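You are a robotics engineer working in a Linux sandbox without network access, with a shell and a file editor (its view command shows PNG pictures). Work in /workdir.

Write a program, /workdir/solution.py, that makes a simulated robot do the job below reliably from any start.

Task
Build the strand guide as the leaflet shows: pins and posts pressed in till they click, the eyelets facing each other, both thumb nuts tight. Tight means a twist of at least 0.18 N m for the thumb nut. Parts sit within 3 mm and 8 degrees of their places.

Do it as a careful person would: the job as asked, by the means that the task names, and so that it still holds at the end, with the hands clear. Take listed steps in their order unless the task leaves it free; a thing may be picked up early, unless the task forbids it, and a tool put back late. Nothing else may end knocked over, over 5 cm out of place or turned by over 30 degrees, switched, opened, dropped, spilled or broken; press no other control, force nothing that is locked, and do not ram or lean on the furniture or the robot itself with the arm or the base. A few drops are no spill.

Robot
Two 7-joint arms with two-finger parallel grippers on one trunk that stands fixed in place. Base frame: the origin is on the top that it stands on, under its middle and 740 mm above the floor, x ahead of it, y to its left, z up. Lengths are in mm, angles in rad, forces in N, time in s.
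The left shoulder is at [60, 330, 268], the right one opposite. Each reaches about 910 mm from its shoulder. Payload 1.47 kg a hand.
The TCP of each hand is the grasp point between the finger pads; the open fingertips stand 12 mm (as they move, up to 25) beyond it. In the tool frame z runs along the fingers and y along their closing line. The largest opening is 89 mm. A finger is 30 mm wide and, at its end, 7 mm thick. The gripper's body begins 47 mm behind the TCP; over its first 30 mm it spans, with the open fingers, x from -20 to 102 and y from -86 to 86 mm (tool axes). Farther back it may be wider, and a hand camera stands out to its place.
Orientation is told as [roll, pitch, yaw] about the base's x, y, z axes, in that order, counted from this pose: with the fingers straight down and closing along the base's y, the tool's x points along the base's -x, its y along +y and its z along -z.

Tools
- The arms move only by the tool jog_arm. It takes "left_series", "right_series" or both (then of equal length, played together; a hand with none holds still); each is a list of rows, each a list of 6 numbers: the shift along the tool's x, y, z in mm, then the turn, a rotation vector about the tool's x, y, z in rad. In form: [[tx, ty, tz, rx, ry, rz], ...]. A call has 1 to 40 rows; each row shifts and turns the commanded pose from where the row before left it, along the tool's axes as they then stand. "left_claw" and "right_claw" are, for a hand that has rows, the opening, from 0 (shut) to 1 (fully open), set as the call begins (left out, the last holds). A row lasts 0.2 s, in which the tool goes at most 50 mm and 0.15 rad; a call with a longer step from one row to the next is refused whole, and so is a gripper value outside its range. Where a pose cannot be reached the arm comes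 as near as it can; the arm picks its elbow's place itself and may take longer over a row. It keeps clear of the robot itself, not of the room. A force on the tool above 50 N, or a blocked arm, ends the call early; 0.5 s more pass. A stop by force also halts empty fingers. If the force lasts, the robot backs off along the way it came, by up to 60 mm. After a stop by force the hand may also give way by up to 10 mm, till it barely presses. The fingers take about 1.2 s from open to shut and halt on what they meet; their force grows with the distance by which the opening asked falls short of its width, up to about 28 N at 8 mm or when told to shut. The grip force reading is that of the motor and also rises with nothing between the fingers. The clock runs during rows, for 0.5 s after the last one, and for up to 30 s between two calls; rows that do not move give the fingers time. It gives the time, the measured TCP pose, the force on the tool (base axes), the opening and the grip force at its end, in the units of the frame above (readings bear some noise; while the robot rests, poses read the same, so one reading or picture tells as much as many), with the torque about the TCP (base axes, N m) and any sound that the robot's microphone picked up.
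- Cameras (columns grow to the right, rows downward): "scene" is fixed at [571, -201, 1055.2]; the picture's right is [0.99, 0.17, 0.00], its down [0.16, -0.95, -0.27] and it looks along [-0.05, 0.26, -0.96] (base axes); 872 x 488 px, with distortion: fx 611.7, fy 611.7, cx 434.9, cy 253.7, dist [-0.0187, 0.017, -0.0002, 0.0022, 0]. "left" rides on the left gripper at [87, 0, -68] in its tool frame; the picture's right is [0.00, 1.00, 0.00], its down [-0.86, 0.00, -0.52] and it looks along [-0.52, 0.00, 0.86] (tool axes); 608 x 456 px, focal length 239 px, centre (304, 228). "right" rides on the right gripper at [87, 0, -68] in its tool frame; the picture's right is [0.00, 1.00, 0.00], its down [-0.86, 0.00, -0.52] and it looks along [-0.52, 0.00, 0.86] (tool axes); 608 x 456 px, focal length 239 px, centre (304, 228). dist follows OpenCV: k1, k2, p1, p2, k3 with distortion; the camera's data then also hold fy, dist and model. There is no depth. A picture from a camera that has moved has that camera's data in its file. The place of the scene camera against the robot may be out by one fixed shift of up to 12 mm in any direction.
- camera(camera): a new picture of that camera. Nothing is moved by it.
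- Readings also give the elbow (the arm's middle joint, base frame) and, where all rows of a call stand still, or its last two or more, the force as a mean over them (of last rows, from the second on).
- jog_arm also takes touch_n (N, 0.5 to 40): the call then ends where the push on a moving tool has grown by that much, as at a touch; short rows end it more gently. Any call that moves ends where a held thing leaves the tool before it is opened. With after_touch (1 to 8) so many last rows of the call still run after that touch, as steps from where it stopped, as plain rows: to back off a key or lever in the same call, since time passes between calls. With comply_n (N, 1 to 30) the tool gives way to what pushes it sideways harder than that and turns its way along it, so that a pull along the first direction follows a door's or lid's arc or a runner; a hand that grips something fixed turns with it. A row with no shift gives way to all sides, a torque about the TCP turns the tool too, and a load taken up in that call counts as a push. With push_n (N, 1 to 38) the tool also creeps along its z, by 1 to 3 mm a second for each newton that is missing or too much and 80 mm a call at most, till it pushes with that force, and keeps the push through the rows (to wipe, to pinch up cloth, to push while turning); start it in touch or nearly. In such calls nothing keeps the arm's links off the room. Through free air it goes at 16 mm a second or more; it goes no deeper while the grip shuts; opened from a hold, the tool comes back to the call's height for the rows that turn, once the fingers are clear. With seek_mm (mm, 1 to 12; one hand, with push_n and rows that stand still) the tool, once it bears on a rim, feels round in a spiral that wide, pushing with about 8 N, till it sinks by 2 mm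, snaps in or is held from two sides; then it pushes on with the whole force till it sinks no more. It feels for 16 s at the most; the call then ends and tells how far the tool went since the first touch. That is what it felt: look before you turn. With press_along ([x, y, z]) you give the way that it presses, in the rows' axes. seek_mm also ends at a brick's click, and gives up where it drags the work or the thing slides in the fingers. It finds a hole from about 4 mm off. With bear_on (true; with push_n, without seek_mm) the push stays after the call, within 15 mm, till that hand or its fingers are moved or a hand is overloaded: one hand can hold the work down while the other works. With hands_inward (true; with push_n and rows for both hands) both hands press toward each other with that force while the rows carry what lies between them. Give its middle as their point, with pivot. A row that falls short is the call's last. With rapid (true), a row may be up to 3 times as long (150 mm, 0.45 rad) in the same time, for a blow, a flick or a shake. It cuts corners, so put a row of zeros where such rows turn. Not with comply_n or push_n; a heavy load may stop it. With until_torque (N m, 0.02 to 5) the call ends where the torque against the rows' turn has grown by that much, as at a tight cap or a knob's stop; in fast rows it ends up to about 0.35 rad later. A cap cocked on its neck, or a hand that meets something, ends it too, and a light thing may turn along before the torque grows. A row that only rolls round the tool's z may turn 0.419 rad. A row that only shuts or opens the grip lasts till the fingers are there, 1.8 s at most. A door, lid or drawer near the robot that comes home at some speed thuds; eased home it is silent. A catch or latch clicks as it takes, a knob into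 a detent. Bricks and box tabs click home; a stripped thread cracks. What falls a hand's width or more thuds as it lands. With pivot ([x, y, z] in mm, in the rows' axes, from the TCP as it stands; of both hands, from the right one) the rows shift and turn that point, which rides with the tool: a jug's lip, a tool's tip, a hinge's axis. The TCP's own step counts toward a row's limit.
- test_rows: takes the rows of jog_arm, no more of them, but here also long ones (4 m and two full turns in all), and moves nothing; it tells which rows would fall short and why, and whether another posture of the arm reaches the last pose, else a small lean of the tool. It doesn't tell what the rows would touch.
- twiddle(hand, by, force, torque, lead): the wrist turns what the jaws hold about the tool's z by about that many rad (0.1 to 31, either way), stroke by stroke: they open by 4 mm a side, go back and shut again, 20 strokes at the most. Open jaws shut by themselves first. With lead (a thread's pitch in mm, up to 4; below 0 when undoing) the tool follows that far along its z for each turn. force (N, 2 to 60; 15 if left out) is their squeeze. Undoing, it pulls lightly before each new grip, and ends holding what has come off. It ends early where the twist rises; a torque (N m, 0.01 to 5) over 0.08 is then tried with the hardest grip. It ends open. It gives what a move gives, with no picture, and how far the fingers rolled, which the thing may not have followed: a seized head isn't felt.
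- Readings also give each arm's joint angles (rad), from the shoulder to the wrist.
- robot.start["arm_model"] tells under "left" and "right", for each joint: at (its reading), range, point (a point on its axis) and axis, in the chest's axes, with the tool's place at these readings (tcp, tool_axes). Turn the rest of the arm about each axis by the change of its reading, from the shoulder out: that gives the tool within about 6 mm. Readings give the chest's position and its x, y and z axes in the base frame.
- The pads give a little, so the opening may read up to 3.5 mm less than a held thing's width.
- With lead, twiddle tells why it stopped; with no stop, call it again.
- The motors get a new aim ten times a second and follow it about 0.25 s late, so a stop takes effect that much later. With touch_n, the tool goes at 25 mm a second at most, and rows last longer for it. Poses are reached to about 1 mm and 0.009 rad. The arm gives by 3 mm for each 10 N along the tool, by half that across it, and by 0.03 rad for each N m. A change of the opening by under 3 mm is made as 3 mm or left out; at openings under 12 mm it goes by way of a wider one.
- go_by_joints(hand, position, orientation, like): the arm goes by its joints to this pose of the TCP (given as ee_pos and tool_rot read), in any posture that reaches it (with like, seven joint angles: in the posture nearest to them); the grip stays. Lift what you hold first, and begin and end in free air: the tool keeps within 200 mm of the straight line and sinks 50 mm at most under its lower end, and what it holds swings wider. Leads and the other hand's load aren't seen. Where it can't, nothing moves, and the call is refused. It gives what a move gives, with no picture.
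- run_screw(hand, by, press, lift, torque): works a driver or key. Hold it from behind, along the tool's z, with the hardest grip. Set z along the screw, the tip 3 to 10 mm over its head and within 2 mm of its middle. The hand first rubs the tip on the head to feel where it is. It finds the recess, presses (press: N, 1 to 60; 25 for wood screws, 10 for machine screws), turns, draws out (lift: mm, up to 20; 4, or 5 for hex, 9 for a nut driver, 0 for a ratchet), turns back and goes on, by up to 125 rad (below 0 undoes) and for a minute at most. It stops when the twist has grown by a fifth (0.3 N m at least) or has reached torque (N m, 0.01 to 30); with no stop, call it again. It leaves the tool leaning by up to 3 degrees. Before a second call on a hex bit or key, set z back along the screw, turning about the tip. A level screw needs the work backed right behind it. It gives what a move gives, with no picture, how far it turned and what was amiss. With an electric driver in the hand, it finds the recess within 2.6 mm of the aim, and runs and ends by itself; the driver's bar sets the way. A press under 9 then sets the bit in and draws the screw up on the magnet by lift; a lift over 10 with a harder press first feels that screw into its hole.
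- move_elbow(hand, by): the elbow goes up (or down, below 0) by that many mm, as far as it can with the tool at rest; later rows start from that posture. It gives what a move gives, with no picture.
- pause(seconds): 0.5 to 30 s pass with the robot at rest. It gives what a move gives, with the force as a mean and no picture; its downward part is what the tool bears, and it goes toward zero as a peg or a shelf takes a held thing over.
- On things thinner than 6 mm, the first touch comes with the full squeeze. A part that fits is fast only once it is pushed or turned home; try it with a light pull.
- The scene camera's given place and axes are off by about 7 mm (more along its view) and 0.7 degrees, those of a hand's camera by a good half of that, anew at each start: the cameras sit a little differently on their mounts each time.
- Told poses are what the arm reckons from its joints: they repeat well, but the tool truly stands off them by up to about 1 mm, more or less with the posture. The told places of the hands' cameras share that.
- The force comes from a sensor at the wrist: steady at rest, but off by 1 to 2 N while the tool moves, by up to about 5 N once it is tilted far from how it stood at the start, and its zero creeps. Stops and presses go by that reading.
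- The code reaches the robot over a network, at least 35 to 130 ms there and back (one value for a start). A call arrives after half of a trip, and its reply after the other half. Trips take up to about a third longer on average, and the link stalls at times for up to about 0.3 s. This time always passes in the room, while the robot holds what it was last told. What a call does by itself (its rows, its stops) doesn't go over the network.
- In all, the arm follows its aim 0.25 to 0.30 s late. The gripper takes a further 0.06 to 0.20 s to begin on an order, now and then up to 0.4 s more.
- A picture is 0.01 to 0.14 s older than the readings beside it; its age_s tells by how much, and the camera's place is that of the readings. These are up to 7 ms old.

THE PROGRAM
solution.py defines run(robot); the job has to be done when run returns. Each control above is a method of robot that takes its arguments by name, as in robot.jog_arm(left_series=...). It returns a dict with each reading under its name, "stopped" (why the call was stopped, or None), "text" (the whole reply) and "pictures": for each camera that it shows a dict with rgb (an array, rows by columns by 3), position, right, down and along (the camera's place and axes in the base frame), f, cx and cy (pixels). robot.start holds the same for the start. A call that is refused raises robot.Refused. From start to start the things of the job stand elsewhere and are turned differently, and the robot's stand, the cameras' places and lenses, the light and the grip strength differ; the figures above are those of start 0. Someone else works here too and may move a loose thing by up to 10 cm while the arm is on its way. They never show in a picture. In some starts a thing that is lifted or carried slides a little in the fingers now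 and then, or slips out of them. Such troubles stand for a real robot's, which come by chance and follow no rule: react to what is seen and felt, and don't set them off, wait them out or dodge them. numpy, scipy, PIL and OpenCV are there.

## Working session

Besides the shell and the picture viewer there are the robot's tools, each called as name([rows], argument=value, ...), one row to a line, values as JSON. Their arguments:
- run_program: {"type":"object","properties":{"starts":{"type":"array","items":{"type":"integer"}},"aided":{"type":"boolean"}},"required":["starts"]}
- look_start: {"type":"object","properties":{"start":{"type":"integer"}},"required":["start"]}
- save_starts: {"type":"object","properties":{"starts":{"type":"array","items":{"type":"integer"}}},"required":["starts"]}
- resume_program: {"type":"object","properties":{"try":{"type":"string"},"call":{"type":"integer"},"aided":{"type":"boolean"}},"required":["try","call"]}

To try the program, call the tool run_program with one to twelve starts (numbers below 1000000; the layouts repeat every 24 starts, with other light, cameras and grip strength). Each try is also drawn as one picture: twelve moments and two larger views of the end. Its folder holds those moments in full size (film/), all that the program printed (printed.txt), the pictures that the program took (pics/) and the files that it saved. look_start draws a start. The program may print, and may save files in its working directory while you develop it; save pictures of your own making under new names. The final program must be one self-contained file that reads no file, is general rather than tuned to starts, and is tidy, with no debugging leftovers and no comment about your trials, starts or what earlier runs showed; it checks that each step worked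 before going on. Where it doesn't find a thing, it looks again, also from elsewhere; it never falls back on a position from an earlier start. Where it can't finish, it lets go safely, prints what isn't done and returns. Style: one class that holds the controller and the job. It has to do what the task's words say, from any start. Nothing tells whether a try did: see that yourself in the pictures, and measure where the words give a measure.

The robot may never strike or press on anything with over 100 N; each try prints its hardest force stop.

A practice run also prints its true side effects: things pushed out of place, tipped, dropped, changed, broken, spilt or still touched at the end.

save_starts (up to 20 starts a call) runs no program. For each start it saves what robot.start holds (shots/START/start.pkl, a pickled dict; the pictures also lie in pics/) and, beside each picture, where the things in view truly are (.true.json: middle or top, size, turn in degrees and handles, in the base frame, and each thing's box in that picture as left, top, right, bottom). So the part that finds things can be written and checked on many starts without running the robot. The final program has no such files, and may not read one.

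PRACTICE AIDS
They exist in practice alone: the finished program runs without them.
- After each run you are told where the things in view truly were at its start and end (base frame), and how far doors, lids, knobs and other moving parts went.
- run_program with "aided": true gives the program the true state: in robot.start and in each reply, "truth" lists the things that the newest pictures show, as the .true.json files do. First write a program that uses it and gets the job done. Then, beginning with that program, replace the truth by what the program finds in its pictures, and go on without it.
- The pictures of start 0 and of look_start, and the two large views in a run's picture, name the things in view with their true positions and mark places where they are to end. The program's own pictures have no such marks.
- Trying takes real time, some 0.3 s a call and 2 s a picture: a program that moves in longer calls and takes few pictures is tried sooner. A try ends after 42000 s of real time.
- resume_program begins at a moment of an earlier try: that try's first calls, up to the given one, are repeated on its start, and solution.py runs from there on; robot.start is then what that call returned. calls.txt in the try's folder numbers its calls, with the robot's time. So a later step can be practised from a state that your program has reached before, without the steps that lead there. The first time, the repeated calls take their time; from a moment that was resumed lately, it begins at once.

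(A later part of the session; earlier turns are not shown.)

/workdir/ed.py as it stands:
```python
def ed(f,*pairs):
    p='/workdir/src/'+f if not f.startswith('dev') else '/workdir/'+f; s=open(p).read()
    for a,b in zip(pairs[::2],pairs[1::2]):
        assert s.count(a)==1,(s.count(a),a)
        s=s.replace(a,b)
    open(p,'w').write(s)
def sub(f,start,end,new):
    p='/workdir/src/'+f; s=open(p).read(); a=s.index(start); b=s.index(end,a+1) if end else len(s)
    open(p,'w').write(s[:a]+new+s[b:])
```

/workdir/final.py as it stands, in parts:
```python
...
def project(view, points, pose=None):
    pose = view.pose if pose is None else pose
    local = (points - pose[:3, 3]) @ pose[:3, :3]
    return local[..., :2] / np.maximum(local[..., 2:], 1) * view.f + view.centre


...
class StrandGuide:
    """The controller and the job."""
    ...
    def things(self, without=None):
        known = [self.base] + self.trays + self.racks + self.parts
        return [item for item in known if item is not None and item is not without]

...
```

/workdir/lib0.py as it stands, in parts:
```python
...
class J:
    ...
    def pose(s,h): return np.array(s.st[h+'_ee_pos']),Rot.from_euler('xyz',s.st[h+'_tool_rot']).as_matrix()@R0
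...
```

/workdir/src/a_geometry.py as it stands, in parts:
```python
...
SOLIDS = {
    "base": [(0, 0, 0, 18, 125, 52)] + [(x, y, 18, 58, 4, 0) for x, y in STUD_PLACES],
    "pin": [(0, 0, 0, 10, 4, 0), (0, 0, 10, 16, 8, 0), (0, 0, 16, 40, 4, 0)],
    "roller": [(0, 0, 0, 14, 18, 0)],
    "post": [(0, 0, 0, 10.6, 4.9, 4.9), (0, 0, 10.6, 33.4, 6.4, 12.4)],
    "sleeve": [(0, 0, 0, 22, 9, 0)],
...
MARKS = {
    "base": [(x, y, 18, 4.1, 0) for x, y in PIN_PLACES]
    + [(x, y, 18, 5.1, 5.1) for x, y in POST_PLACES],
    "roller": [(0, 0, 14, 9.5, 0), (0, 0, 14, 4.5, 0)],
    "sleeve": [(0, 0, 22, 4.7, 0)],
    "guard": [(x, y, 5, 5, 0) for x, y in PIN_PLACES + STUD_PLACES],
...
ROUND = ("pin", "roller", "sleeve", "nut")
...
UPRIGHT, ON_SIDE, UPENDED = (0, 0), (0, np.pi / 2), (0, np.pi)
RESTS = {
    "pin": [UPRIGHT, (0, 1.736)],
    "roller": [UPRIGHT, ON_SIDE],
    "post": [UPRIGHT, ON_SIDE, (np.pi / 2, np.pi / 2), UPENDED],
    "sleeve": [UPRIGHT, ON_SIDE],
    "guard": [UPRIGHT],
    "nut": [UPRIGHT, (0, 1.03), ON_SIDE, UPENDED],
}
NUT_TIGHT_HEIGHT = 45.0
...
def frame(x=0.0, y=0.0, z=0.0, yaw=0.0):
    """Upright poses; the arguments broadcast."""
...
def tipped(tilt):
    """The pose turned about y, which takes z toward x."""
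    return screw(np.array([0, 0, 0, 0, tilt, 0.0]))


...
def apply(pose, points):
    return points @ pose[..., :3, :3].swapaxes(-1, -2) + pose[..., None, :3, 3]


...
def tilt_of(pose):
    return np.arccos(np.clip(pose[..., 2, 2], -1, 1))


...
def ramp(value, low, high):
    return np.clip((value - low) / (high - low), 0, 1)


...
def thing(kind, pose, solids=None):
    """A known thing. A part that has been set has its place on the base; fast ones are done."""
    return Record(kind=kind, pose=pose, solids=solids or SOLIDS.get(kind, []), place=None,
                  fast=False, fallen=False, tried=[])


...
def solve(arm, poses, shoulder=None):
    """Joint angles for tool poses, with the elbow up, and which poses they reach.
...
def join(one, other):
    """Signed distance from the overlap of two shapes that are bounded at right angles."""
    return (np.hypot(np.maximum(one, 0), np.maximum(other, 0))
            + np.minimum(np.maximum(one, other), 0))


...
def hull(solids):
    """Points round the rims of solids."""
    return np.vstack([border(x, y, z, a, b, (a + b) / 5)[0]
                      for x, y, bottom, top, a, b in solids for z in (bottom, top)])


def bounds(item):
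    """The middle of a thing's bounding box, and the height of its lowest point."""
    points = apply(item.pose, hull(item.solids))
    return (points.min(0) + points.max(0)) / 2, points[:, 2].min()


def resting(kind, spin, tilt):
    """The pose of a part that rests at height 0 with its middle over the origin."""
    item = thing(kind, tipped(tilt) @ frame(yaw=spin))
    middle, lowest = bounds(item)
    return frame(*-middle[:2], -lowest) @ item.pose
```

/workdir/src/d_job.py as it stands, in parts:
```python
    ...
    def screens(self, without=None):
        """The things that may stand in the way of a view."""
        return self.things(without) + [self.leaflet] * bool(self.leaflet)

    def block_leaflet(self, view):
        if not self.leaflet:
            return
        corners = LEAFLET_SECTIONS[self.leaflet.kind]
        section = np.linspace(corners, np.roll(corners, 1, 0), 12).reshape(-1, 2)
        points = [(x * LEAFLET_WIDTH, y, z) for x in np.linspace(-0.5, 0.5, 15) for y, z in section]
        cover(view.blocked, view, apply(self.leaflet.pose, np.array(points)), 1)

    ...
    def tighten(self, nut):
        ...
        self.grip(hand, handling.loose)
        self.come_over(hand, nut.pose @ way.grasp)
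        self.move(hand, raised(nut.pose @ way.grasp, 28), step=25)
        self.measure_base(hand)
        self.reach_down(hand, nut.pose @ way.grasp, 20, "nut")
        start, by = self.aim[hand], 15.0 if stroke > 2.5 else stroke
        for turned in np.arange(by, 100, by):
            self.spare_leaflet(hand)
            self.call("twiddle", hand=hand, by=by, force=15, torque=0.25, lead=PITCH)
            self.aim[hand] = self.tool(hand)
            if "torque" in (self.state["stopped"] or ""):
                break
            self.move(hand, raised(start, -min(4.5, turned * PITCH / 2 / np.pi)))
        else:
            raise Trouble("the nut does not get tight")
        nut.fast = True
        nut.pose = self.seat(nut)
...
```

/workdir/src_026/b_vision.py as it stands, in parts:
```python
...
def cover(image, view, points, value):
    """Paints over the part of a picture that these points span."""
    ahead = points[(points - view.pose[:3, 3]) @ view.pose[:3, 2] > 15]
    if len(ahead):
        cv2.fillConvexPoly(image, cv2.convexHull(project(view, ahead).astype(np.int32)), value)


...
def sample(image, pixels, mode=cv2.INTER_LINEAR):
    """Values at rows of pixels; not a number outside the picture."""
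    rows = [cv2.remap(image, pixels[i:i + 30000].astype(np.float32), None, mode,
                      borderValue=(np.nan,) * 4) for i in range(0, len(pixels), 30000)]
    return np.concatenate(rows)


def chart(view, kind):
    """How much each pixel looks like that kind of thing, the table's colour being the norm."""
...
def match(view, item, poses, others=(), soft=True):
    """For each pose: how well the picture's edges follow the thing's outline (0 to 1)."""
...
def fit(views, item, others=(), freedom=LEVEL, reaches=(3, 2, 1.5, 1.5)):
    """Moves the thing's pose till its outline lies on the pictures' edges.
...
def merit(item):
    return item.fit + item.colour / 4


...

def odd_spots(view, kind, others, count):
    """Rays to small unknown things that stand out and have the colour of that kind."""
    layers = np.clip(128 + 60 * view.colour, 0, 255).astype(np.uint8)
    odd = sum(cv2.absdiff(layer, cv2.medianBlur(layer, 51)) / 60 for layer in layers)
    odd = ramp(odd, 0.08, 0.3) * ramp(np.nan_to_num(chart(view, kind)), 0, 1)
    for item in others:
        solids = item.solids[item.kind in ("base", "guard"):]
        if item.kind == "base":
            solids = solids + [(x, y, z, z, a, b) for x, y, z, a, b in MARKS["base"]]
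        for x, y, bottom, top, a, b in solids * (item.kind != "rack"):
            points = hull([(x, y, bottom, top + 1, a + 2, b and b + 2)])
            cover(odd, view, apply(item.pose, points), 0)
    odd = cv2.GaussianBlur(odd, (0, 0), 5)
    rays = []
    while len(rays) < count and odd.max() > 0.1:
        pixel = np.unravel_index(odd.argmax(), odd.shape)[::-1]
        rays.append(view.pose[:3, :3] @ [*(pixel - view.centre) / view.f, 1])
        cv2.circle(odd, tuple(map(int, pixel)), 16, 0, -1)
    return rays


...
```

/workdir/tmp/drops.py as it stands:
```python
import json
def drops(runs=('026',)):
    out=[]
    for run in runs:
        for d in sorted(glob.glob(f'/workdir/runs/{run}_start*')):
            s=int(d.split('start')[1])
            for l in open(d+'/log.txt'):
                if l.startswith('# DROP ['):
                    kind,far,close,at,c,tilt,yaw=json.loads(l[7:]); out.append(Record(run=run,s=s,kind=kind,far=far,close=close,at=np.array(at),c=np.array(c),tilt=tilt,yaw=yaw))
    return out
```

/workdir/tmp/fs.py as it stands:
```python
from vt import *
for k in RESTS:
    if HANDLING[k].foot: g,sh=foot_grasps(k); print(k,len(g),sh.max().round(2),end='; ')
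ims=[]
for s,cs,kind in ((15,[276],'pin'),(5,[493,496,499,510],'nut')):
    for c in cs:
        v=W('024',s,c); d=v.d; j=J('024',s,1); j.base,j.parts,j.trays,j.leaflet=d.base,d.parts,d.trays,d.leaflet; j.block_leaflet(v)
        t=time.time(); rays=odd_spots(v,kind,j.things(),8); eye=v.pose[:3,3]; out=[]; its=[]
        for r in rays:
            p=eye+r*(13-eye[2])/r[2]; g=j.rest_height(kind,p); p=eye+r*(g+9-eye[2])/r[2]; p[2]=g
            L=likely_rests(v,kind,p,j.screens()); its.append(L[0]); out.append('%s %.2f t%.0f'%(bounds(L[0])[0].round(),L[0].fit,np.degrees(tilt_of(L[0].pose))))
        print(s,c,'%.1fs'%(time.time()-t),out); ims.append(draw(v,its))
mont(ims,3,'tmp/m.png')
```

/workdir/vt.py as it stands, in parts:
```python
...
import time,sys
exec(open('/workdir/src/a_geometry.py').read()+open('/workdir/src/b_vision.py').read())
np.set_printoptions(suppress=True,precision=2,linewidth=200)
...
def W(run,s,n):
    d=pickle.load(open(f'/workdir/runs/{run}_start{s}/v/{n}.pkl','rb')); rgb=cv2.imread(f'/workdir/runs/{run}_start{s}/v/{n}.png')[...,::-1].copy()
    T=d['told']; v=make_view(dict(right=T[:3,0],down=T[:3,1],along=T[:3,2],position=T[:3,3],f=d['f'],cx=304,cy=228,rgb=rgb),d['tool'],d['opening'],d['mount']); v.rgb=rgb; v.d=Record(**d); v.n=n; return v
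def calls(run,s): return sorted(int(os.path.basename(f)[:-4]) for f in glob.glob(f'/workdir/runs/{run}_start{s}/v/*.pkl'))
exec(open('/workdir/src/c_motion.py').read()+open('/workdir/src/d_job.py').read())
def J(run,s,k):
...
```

View /workdir/runs/029_start9/film.png

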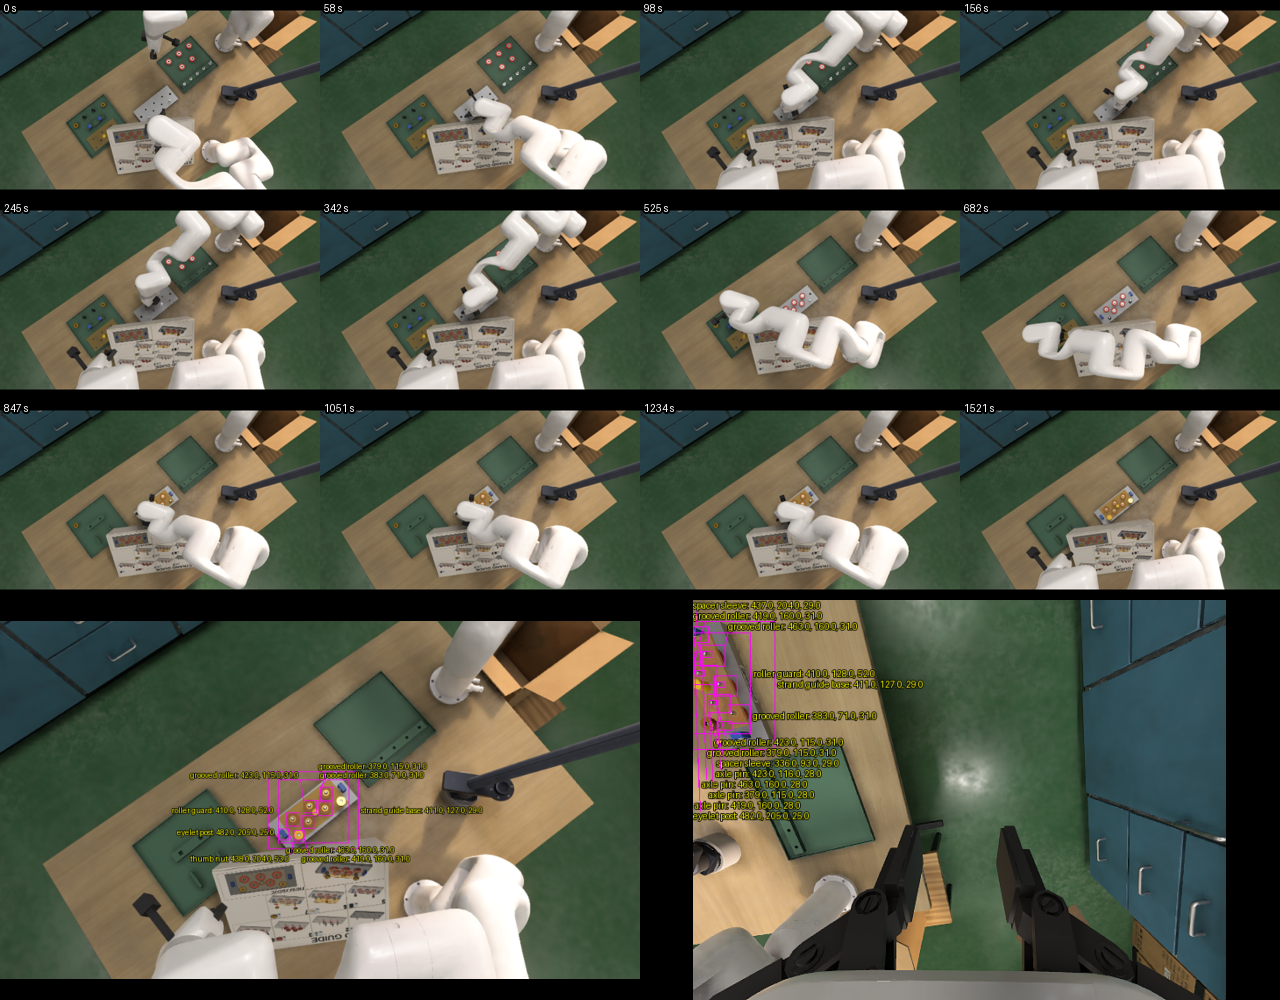

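```bash
cd /workdir; python3 - <<'EOF'
from vt import *
exec(open('tmp/drops.py').read())
D=drops()
for d in D: print(d.s,d.kind,d.far,d.close,d.at[:2],d.c,d.tilt,d.yaw,'dist %.0f'%norm(d.at[:2]-d.c[:2]))
ims=[]
sel=[d for d in D if d.kind=='pin' and d.tilt>20][:3]+[d for d in D if d.kind=='sleeve' and d.tilt>20][:1]
for d in sel:
    v=W(d.run,d.s,d.far); im=v.rgb.copy(); cv2.circle(im,tuple(project(v,d.c).round().astype(int).tolist()),24,(255,0,255),1); ims.append(im)
cv2.imwrite('tmp/m.png',np.vstack([np.hstack(ims[:2]),np.hstack(ims[2:])])[...,::-1])
EOF
```

```text
13 pin 60 [63, 66, 69] [331. -55.] [331. -55.  25.] 0 24.0 dist 0
13 pin 87 [90, 93, 96] [417. 126.] [417. 121.  38.] 0 49.0 dist 5
13 pin 114 [117, 120, 123] [431. -37.] [432. -37.  20.] 0 -43.0 dist 1
13 pin 139 [142, 145, 148] [ 296. -182.] [ 296. -186.   24.] 0 90.0 dist 4
13 sleeve 173 [176, 179, 182] [784. 219.] [785. 215.  15.] 0 55.0 dist 4
13 post 196 [199, 202, 205] [733. 250.] [771. 224.  21.] 180 54.0 dist 46
13 nut 219 [222, 225, 228] [740. 168.] [744. 169.  12.] 0 56.0 dist 4
13 sleeve 281 [284, 287, 290] [488. 204.] [433. 242.   9.] 90 21.0 dist 67
13 roller 310 [313, 316, 319] [438. 154.] [433. 150.  25.] 0 101.0 dist 6
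13 guard 335 [338, 341, 344] [573. 274.] [573. 270.  32.] 1 20.0 dist 4
16 pin 60 [63, 66, 69] [325. -58.] [326. -59.  25.] 0 26.0 dist 1
16 pin 87 [90, 93, 96] [421. 103.] [422. 104.  38.] 0 -103.0 dist 1
16 pin 114 [117, 120, 123] [410. -59.] [382. -59.  11.] 69 105.0 dist 28
16 pin 139 [142, 145, 148] [ 289. -185.] [ 287. -160.   11.] 100 -30.0 dist 25
16 sleeve 173 [176, 179, 182] [765. 198.] [783. 209.  13.] 90 -42.0 dist 21
16 post 196 [199, 202, 205] [728. 250.] [728. 250.  22.] 0 34.0 dist 0
16 nut 219 [222, 225, 228] [706. 170.] [709. 170.  12.] 0 35.0 dist 3
16 sleeve 273 [276, 279, 282] [505. 170.] [523. 137.  27.] 90 87.0 dist 38
16 roller 307 [310, 313, 316] [448. 128.] [448. 125.  25.] 0 -138.0 dist 3
16 guard 341 [344, 347, 350] [600. 225.] [601. 232.  26.] 5 -180.0 dist 7
17 pin 62 [65, 68, 71] [307. -37.] [307. -36.  25.] 0 49.0 dist 1
17 pin 90 [93, 96, 99] [418. 100.] [266. -66.  25.] 0 42.0 dist 225
17 pin 117 [120, 123, 126] [433. -72.] [431. -75.  20.] 0 -174.0 dist 4
17 pin 144 [147, 150, 153] [ 275. -164.] [ 278. -166.   24.] 0 109.0 dist 4
17 sleeve 178 [181, 184, 187] [786. 216.] [788. 213.  15.] 0 61.0 dist 4
17 post 201 [204, 207, 210] [730. 247.] [714. 212.  21.] 180 -114.0 dist 38
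17 nut 225 [228, 231, 234] [744. 167.] [772. 141.  12.] 180 30.0 dist 38
17 roller 299 [302, 305, 308] [428. 118.] [460. 154.  25.] 0 -73.0 dist 48
17 guard 324 [327, 330, 333] [555. 247.] [556. 252.  32.] 1 -179.0 dist 5
20 pin 60 [63, 66, 69] [300. -28.] [298. -29.  25.] 0 53.0 dist 2
20 pin 87 [90, 93, 96] [424.  83.] [421.  81.  38.] 0 -65.0 dist 4
20 pin 114 [117, 120, 123] [461. -78.] [464. -44.   7.] 100 -174.0 dist 34
20 pin 140 [143, 146, 149] [ 270. -157.] [ 272. -159.   24.] 0 114.0 dist 3
20 sleeve 174 [177, 180, 183] [766. 190.] [769. 188.  15.] 0 38.0 dist 4
20 post 199 [202, 205, 208] [726. 240.] [726. 239.  22.] 0 38.0 dist 1
20 nut 222 [225, 228, 231] [710. 159.] [693. 193.  12.] 180 26.0 dist 38
20 sleeve 278 [281, 284, 287] [479. 169.] [452. 186.  27.] 90 87.0 dist 32
20 roller 312 [315, 318, 321] [438. 112.] [412. 103.  25.] 0 121.0 dist 28
20 guard 339 [342, 345, 348] [552. 252.] [557. 248.  29.] 2 40.0 dist 6
```

View /workdir/tmp/m.png

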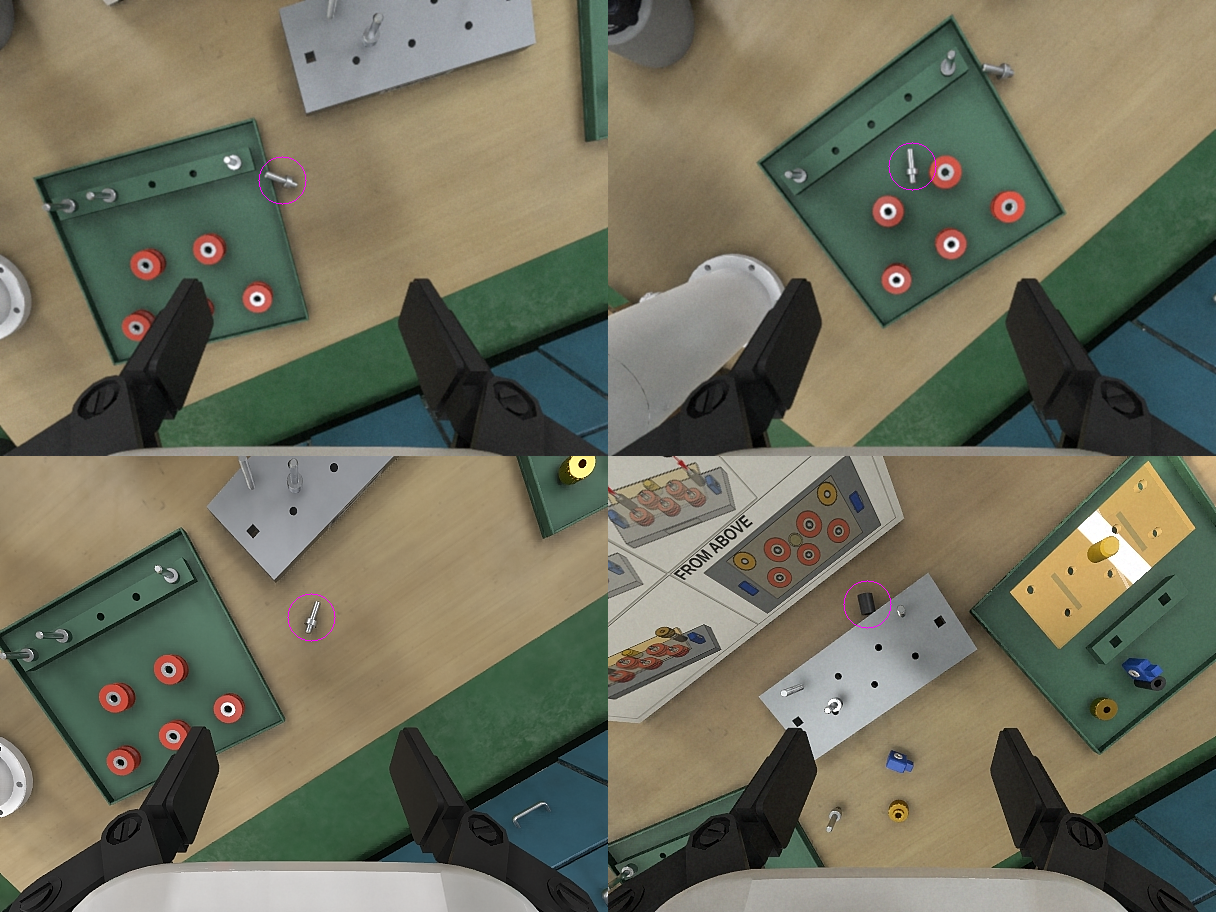

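```bash
cd /workdir; python3 - <<'EOF'
from ed import *
ed('d_job.py','by=by, force=15','by=float(by), force=15')
sub('a_geometry.py','def resting(',None,'''def centred(kind, spin, tilt):
    """The pose of a part in that attitude with its middle at the origin."""
    item = thing(kind, tipped(tilt) @ frame(yaw=spin))
    return frame(*-bounds(item)[0]) @ item.pose


def meeting(eyes, rays):
    """The point that lies nearest to all these lines of sight."""
    across = [np.eye(3) - np.outer(ray, ray) / (ray @ ray) for ray in rays]
    return np.linalg.solve(sum(across), sum(a @ eye for a, eye in zip(across, eyes)))


''')
ed('a_geometry.py','''    "pin": [UPRIGHT, (0, 1.736)],
    "roller": [UPRIGHT, ON_SIDE],
    "post": [UPRIGHT, ON_SIDE, (np.pi / 2, np.pi / 2), UPENDED],
    "sleeve": [UPRIGHT, ON_SIDE],
    "guard": [UPRIGHT],
    "nut": [UPRIGHT, (0, 1.03), ON_SIDE, UPENDED],
''','''    "pin": [UPRIGHT, (0, 0.6), (0, 1.2), (0, 1.736), (0, 2.2), UPENDED],
    "roller": [UPRIGHT, (0, 0.5), (0, 1.0), ON_SIDE],
    "post": [UPRIGHT, UPENDED] + list(product((0, np.pi / 2), (0.55, 1.05, np.pi / 2, 2.1))),
    "sleeve": [UPRIGHT, (0, 0.5), (0, 1.0), ON_SIDE],
    "nut": [UPRIGHT, (0, 0.5), (0, 1.03), ON_SIDE, (0, 2.1), (0, 2.6), UPENDED],
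''')
sub('b_vision.py','def odd_spots(',None,'''def odd_spots(view, kind, others, near, reach, count):
    """Lines of sight to small unknown things with that kind's colour, best near a point."""
    known = view.blocked.copy()
    for item in others:
        solids = item.solids + [(x, y, z, z, a, b) for x, y, z, a, b in MARKS.get(item.kind, [])]
        for x, y, bottom, top, a, b in solids:
            spots = [(x, y, a + 2, b and b + 2)] if a + b < 30 else [
                (x + i * a, y + j * b, 5, 0) for i in (-1, 1) for j in (-1, 1)]
            for x, y, a, b in spots:
                cover(known, view, apply(item.pose, hull([(x, y, bottom, top + 1, a, b)])), 1)
    scale = view.f / norm(near - view.pose[:3, 3])
    power = view.edges[..., :1] + view.edges[..., 2:]
    edges = view.edges / (power + 25 * view.grain ** 2) * (1 - known)[..., None]
    xx, xy, yy = cv2.GaussianBlur(edges, (0, 0), 8 * scale).transpose(2, 0, 1)
    corners = np.sqrt(np.maximum((xx + yy) / 2 - np.hypot((xx - yy) / 2, xy), 0))
    colour = ramp(np.nan_to_num(chart(view, kind)), 0.2, 1) * (1 - known)
    colour = ramp(cv2.GaussianBlur(colour, (0, 0), 6 * scale), 0, 0.5)
    offsets = np.dstack(np.indices(known.shape)[::-1]) - project(view, near)
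    odd = corners * colour / (1 + (norm(offsets, axis=2) / scale / reach) ** 2)
    rays = []
    while len(rays) < count and odd.max() > 0.02:
        pixel = np.unravel_index(odd.argmax(), odd.shape)[::-1]
        rays.append(view.pose[:3, :3] @ [*(pixel - view.centre) / view.f, 1])
        cv2.circle(odd, tuple(map(int, pixel)), int(24 * scale), 0, -1)
    return rays


def examine(views, kind, middle, others):
    """The attitude in which a part near that point best explains several close views."""
    charts = [np.clip(np.nan_to_num(chart(view, kind), nan=0.5), 0, 1) for view in views]
    inside = hull([(x, y, bottom + 1.5, top - 1.5, a - 1.5, b and b - 1.5)
                   for x, y, bottom, top, a, b in SOLIDS[kind]])[::3]
    shifts = frame(*np.reshape(np.meshgrid(*[np.arange(-4, 5.0)] * 3), (3, -1)))

    def rate(item, poses, soft):
        points = apply(poses, inside)
        colour = np.mean([np.nan_to_num(sample(c, project(view, points))).mean(1)
                          for view, c in zip(views, charts)], 0)
        edges = np.mean([match(view, item, poses, others, soft) for view in views], 0)
        best = (edges + colour / 4).argmax()
        item.pose, item.fit, item.colour = poses[best], edges[best], colour[best]

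    options = []
    for spin, tilt in RESTS[kind]:
        span = 2 * np.pi if 0 < tilt < np.pi else 0.1 if kind in ROUND else np.pi
        items = [thing(kind, frame(*middle, yaw) @ centred(kind, spin, tilt))
                 for yaw in np.arange(0, span, np.pi / 9)]
        for item in items:
            rate(item, frame(*2.2 * shifts[:, :3, 3].T) @ item.pose, True)
        for item in sorted(items, key=merit)[-2:]:
            rate(item, frame(*0.7 * shifts[:, :3, 3].T) @ item.pose, True)
            sway = 0.15 if 0 < tilt < np.pi else 0
            fit(views, item, others, (5, 5, 5, sway, sway, 0.15 * (kind not in ROUND)),
                (4, 3, 2, 2, 1.5, 1.5))
            rate(item, item.pose[None], False)
            item.fit -= 0.03 * (0 < tilt < np.pi)
            options.append(item)
    return options


''')
open('tmp/fs.py','w').write('''
from vt import *
exec(open('tmp/drops.py').read())
import sys
from multiprocessing import Pool
RUNS=tuple(sys.argv[1].split(',')); KINDS=sys.argv[2].split(','); MODE=sys.argv[3]
D=[d for d in drops(RUNS) if d.kind in KINDS and norm(d.at[:2]-d.c[:2])<200]
def prep(d,n):
    v=W(d.run,d.s,n); j=StrandGuide.__new__(StrandGuide); j.__dict__.update(v.d.__dict__); j.racks=RACK[d.run,d.s]; j.block_leaflet(v); return v,j
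RACK={}
for d in D:
    if (d.run,d.s) in RACK: continue
    R=[]; import re
    l=[l for l in open(f'runs/{d.run}_start{d.s}/log.txt') if l.startswith('# survey')][0]
    for (x,y,a),h in zip(re.findall(r'rack\\((\\S+) (\\S+) \\S+ (\\S+)°',l),(122,50)): R.append(thing('rack',frame(float(x),float(y),0,np.radians(float(a))),[(0,0,0,15,h,15)]))
    RACK[d.run,d.s]=R
def strays(d):
    return [thing('sleeve',frame(*e.c[:2],e.c[2]-12),[(0,0,-5,25,20,0)]) for e in drops((d.run,)) if e.s==d.s and e.far<d.far and e.kind!='guard']
def off(v,r,c): w=c-v.pose[:3,3]; return norm(w-r*(w@r)/(r@r))
def one(d):
    v,j=prep(d,d.far); S=strays(d)
    rays=odd_spots(v,d.kind,j.things()+S,d.at+(0,0,15),120,5); o=[off(v,r,d.c) for r in rays]
    rank=next((i for i,x in enumerate(o) if x<16),None)
    s='%d:%d %s tilt %d rank %s'%(d.s,d.far,d.kind,d.tilt,rank)
    if rank is not None: s+=' off %.0f'%o[rank]
    if len(d.close)<2: return s
    vs=[prep(d,n)[0] for n in d.close]
    rs=[odd_spots(w,d.kind,j.things()+S,d.c+(4,-4,3),25,1) for w in vs]
    s+=' close off '+' '.join('%.0f'%off(w,r[0],d.c) if r else '-' for w,r in zip(vs,rs))
    ok=[(w.pose[:3,3],r[0]) for w,r in zip(vs,rs) if r]
    if len(ok)<2: return s
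    m=meeting(*zip(*ok)); s+=' meet %s'%(m-d.c).round()
    if MODE=='x':
        t=time.time(); op=sorted(examine(vs,d.kind,m,j.screens()),key=merit,reverse=True); b=op[0]
        alt=next(o for o in op if o.pose[:3,2]@b.pose[:3,2]<0.8 and not (d.kind in('sleeve','roller') and o.pose[:3,2]@b.pose[:3,2]<-0.8))
        s+='\\n     -> tilt %.0f err %s fit %.2f col %.2f | alt tilt %.0f merit -%.2f  %.0fs'%(np.degrees(tilt_of(b.pose)),(bounds(b)[0]-d.c).round(1),b.fit,b.colour,np.degrees(tilt_of(alt.pose)),merit(b)-merit(alt),time.time()-t)
    return s
cv2.setNumThreads(1)
with Pool(os.cpu_count()) as p:
    for s in p.imap(one,D): print(s)
''')
EOF
nproc; OMP_NUM_THREADS=1 PYTHONPATH=. python3 tmp/fs.py 026 pin,sleeve,post,nut,roller x 2>&1 | tail -80
```

```text
2
Traceback (most recent call last):
  File "/workdir/tmp/fs.py", line 2, in <module>
    from vt import *
  File "/workdir/vt.py", line 1, in <module>
    from tools import *
  File "/workdir/tools.py", line 1, in <module>
    import pickle, json, numpy as np, cv2
ModuleNotFoundError: No module named 'cv2'
```

```bash
cd /workdir; OMP_NUM_THREADS=1 python3 - 026 pin,sleeve,post,nut,roller x < tmp/fs.py 2>&1 | tail -80
```

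```text
13:60 pin tilt 0 rank 0 off 1 close off 2 4 3 meet [ 2. -2. -6.]
     -> tilt 0 err [ 0.1  0.8 -1.1] fit 0.52 col 1.00 | alt tilt 180 merit -0.08  3s
13:87 pin tilt 0 rank 0 off 1 close off 3 2 2 meet [ 2. -1. -4.]
     -> tilt 0 err [-0.1 -0.3  0.9] fit 0.38 col 1.00 | alt tilt 180 merit -0.07  3s
13:114 pin tilt 0 rank 0 off 1 close off 1 3 3 meet [ 1. -1. -5.]
     -> tilt 0 err [ 0.1  0.6 -0.9] fit 0.44 col 1.00 | alt tilt 180 merit -0.09  3s
13:139 pin tilt 0 rank 0 off 1 close off 2 2 3 meet [ 2. -1. -3.]
     -> tilt 0 err [ 1.   0.8 -1.8] fit 0.55 col 1.00 | alt tilt 180 merit -0.11  3s
13:173 sleeve tilt 0 rank 0 off 2 close off 3 3 2 meet [ 1. -2.  3.]
     -> tilt 0 err [-0.5 -1.4 -1.5] fit 0.48 col 1.00 | alt tilt 61 merit -0.37  1s
13:196 post tilt 180 rank 0 off 11 close off 8 9 9 meet [-8.  4. -2.]
     -> tilt 0 err [-0.9 -1.1 -9.3] fit 0.53 col 1.00 | alt tilt 180 merit -0.03  7s
13:219 nut tilt 0 rank 0 off 3 close off 3 3 4 meet [ 2. -2.  1.]
     -> tilt 0 err [-0.6 -0.8 -0.6] fit 0.67 col 1.00 | alt tilt 40 merit -0.28  4s
13:281 sleeve tilt 90 rank 0 off 7 close off 6 8 6 meet [ 4. -5.  3.]
     -> tilt 90 err [-1.  -0.1 -0.9] fit 0.49 col 0.99 | alt tilt 39 merit -0.29  1s
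13:310 roller tilt 0 rank 0 off 8 close off 8 5 9 meet [7. 0. 8.]
     -> tilt 0 err [-0.6 -0.1 -1.5] fit 0.65 col 1.00 | alt tilt 54 merit -0.43  2s
16:60 pin tilt 0 rank 0 off 2 close off 3 2 4 meet [ 2. -2. -6.]
     -> tilt 0 err [-0.7  0.2 -0.1] fit 0.53 col 1.00 | alt tilt 180 merit -0.08  3s
16:87 pin tilt 0 rank 0 off 0 close off 3 2 2 meet [ 2. -0. -0.]
     -> tilt 0 err [-0.   0.1 -0.4] fit 0.42 col 1.00 | alt tilt 180 merit -0.06  3s
16:114 pin tilt 69 rank 0 off 7 close off 6 6 4 meet [ 4. -3.  3.]
     -> tilt 70 err [-2.   0.1 -2.4] fit 0.19 col 0.90 | alt tilt 117 merit -0.11  3s
16:139 pin tilt 100 rank 0 off 10 close off 8 7 7 meet [ 2. -7.  3.]
     -> tilt 101 err [-0.7 -0.5  1.9] fit 0.32 col 0.95 | alt tilt 75 merit -0.24  3s
16:173 sleeve tilt 90 rank 0 off 13 close off 8 8 8 meet [  5.  -3. 119.]
     -> tilt 62 err [  0.6   1.6 105.6] fit 0.12 col 0.87 | alt tilt 33 merit -0.02  2s
16:196 post tilt 0 rank 0 off 10 close off 11 11 10 meet [ 7. -8. -1.]
     -> tilt 0 err [-0.9  0.4 -1.1] fit 0.56 col 1.00 | alt tilt 180 merit -0.09  7s
16:219 nut tilt 0 rank 0 off 2 close off 3 4 4 meet [ 3. -2.  9.]
     -> tilt 0 err [-0.3  1.  -0.8] fit 0.60 col 1.00 | alt tilt 180 merit -0.25  4s
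16:273 sleeve tilt 90 rank 0 off 10 close off 8 9 9 meet [ 8. -3.  2.]
     -> tilt 90 err [-0.6  0.3 -1.3] fit 0.68 col 0.98 | alt tilt 35 merit -0.46  2s
16:307 roller tilt 0 rank 0 off 9 close off 7 7 10 meet [ 4.  5. -1.]
     -> tilt 0 err [ 0.2  0.5 -1.6] fit 0.71 col 1.00 | alt tilt 48 merit -0.41  2s
17:62 pin tilt 0 rank 0 off 1 close off 3 2 2 meet [ 2. -2. -5.]
     -> tilt 0 err [-0.8 -0.5 -0.9] fit 0.56 col 1.00 | alt tilt 180 merit -0.10  3s
17:117 pin tilt 0 rank 0 off 1 close off 2 2 2 meet [ 1. -1. -3.]
     -> tilt 0 err [-0.1  0.2 -1.1] fit 0.45 col 1.00 | alt tilt 180 merit -0.10  3s
17:144 pin tilt 0 rank 0 off 1 close off 1 2 3 meet [ 1. -2. -3.]
     -> tilt 0 err [-0.6  0.2 -0.7] fit 0.57 col 1.00 | alt tilt 180 merit -0.11  3s
17:178 sleeve tilt 0 rank 0 off 1 close off 1 2 1 meet [ 2. -1. 11.]
     -> tilt 0 err [-0.1  1.1 -1.3] fit 0.48 col 1.00 | alt tilt 67 merit -0.32  2s
17:201 post tilt 180 rank 0 off 12 close off 7 1 6 meet [ 5. -2. -9.]
     -> tilt 180 err [-0.2  2.8  1.5] fit 0.38 col 0.95 | alt tilt 0 merit -0.01  8s
17:225 nut tilt 180 rank 0 off 2 close off 2 2 2 meet [  1.  -2. -13.]
     -> tilt 0 err [-0.5  0.9 -2.1] fit 0.72 col 1.00 | alt tilt 180 merit -0.22  4s
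17:299 roller tilt 0 rank 0 off 6 close off 6 8 9 meet [ 5. -4. 11.]
     -> tilt 0 err [ 0.2  1.1 -1.3] fit 0.69 col 1.00 | alt tilt 50 merit -0.43  3s
20:60 pin tilt 0 rank 0 off 1 close off 5 2 3 meet [ 3. -1. -7.]
     -> tilt 0 err [ 1.   0.8 -0. ] fit 0.53 col 1.00 | alt tilt 180 merit -0.09  3s
20:87 pin tilt 0 rank 0 off 2 close off 2 2 2 meet [ 1. -1. -2.]
     -> tilt 0 err [-0.4  0.5  1.3] fit 0.45 col 1.00 | alt tilt 180 merit -0.08  3s
20:114 pin tilt 100 rank 0 off 10 close off 7 7 7 meet [ 1. -7.  2.]
     -> tilt 102 err [ 0.3 -0.5  0.9] fit 0.30 col 0.87 | alt tilt 37 merit -0.19  3s
20:140 pin tilt 0 rank 0 off 2 close off 1 3 4 meet [ 2. -1. -5.]
     -> tilt 0 err [0.6 0.2 2. ] fit 0.53 col 1.00 | alt tilt 180 merit -0.07  3s
20:174 sleeve tilt 0 rank 0 off 1 close off 2 2 1 meet [ 1. -1.  9.]
     -> tilt 0 err [-0.8  0.1 -1.4] fit 0.57 col 1.00 | alt tilt 63 merit -0.41  1s
20:199 post tilt 0 rank 0 off 13 close off 10 10 9 meet [ 7. -7.  3.]
     -> tilt 0 err [-1.3  0.1  3.7] fit 0.55 col 1.00 | alt tilt 180 merit -0.09  7s
20:222 nut tilt 180 rank 0 off 1 close off 2 3 2 meet [ 1. -2.  3.]
     -> tilt 0 err [-1.   0.7 -5. ] fit 0.58 col 0.98 | alt tilt 180 merit -0.13  3s
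20:278 sleeve tilt 90 rank 0 off 10 close off 9 8 7 meet [ 3. -2.  0.]
     -> tilt 91 err [-0.5  0.2 -0.6] fit 0.68 col 0.94 | alt tilt 40 merit -0.44  1s
20:312 roller tilt 0 rank 0 off 10 close off 10 8 7 meet [-1.  8.  1.]
     -> tilt 0 err [ 0.  -0.1 -1. ] fit 0.75 col 1.00 | alt tilt 49 merit -0.45  2s
```

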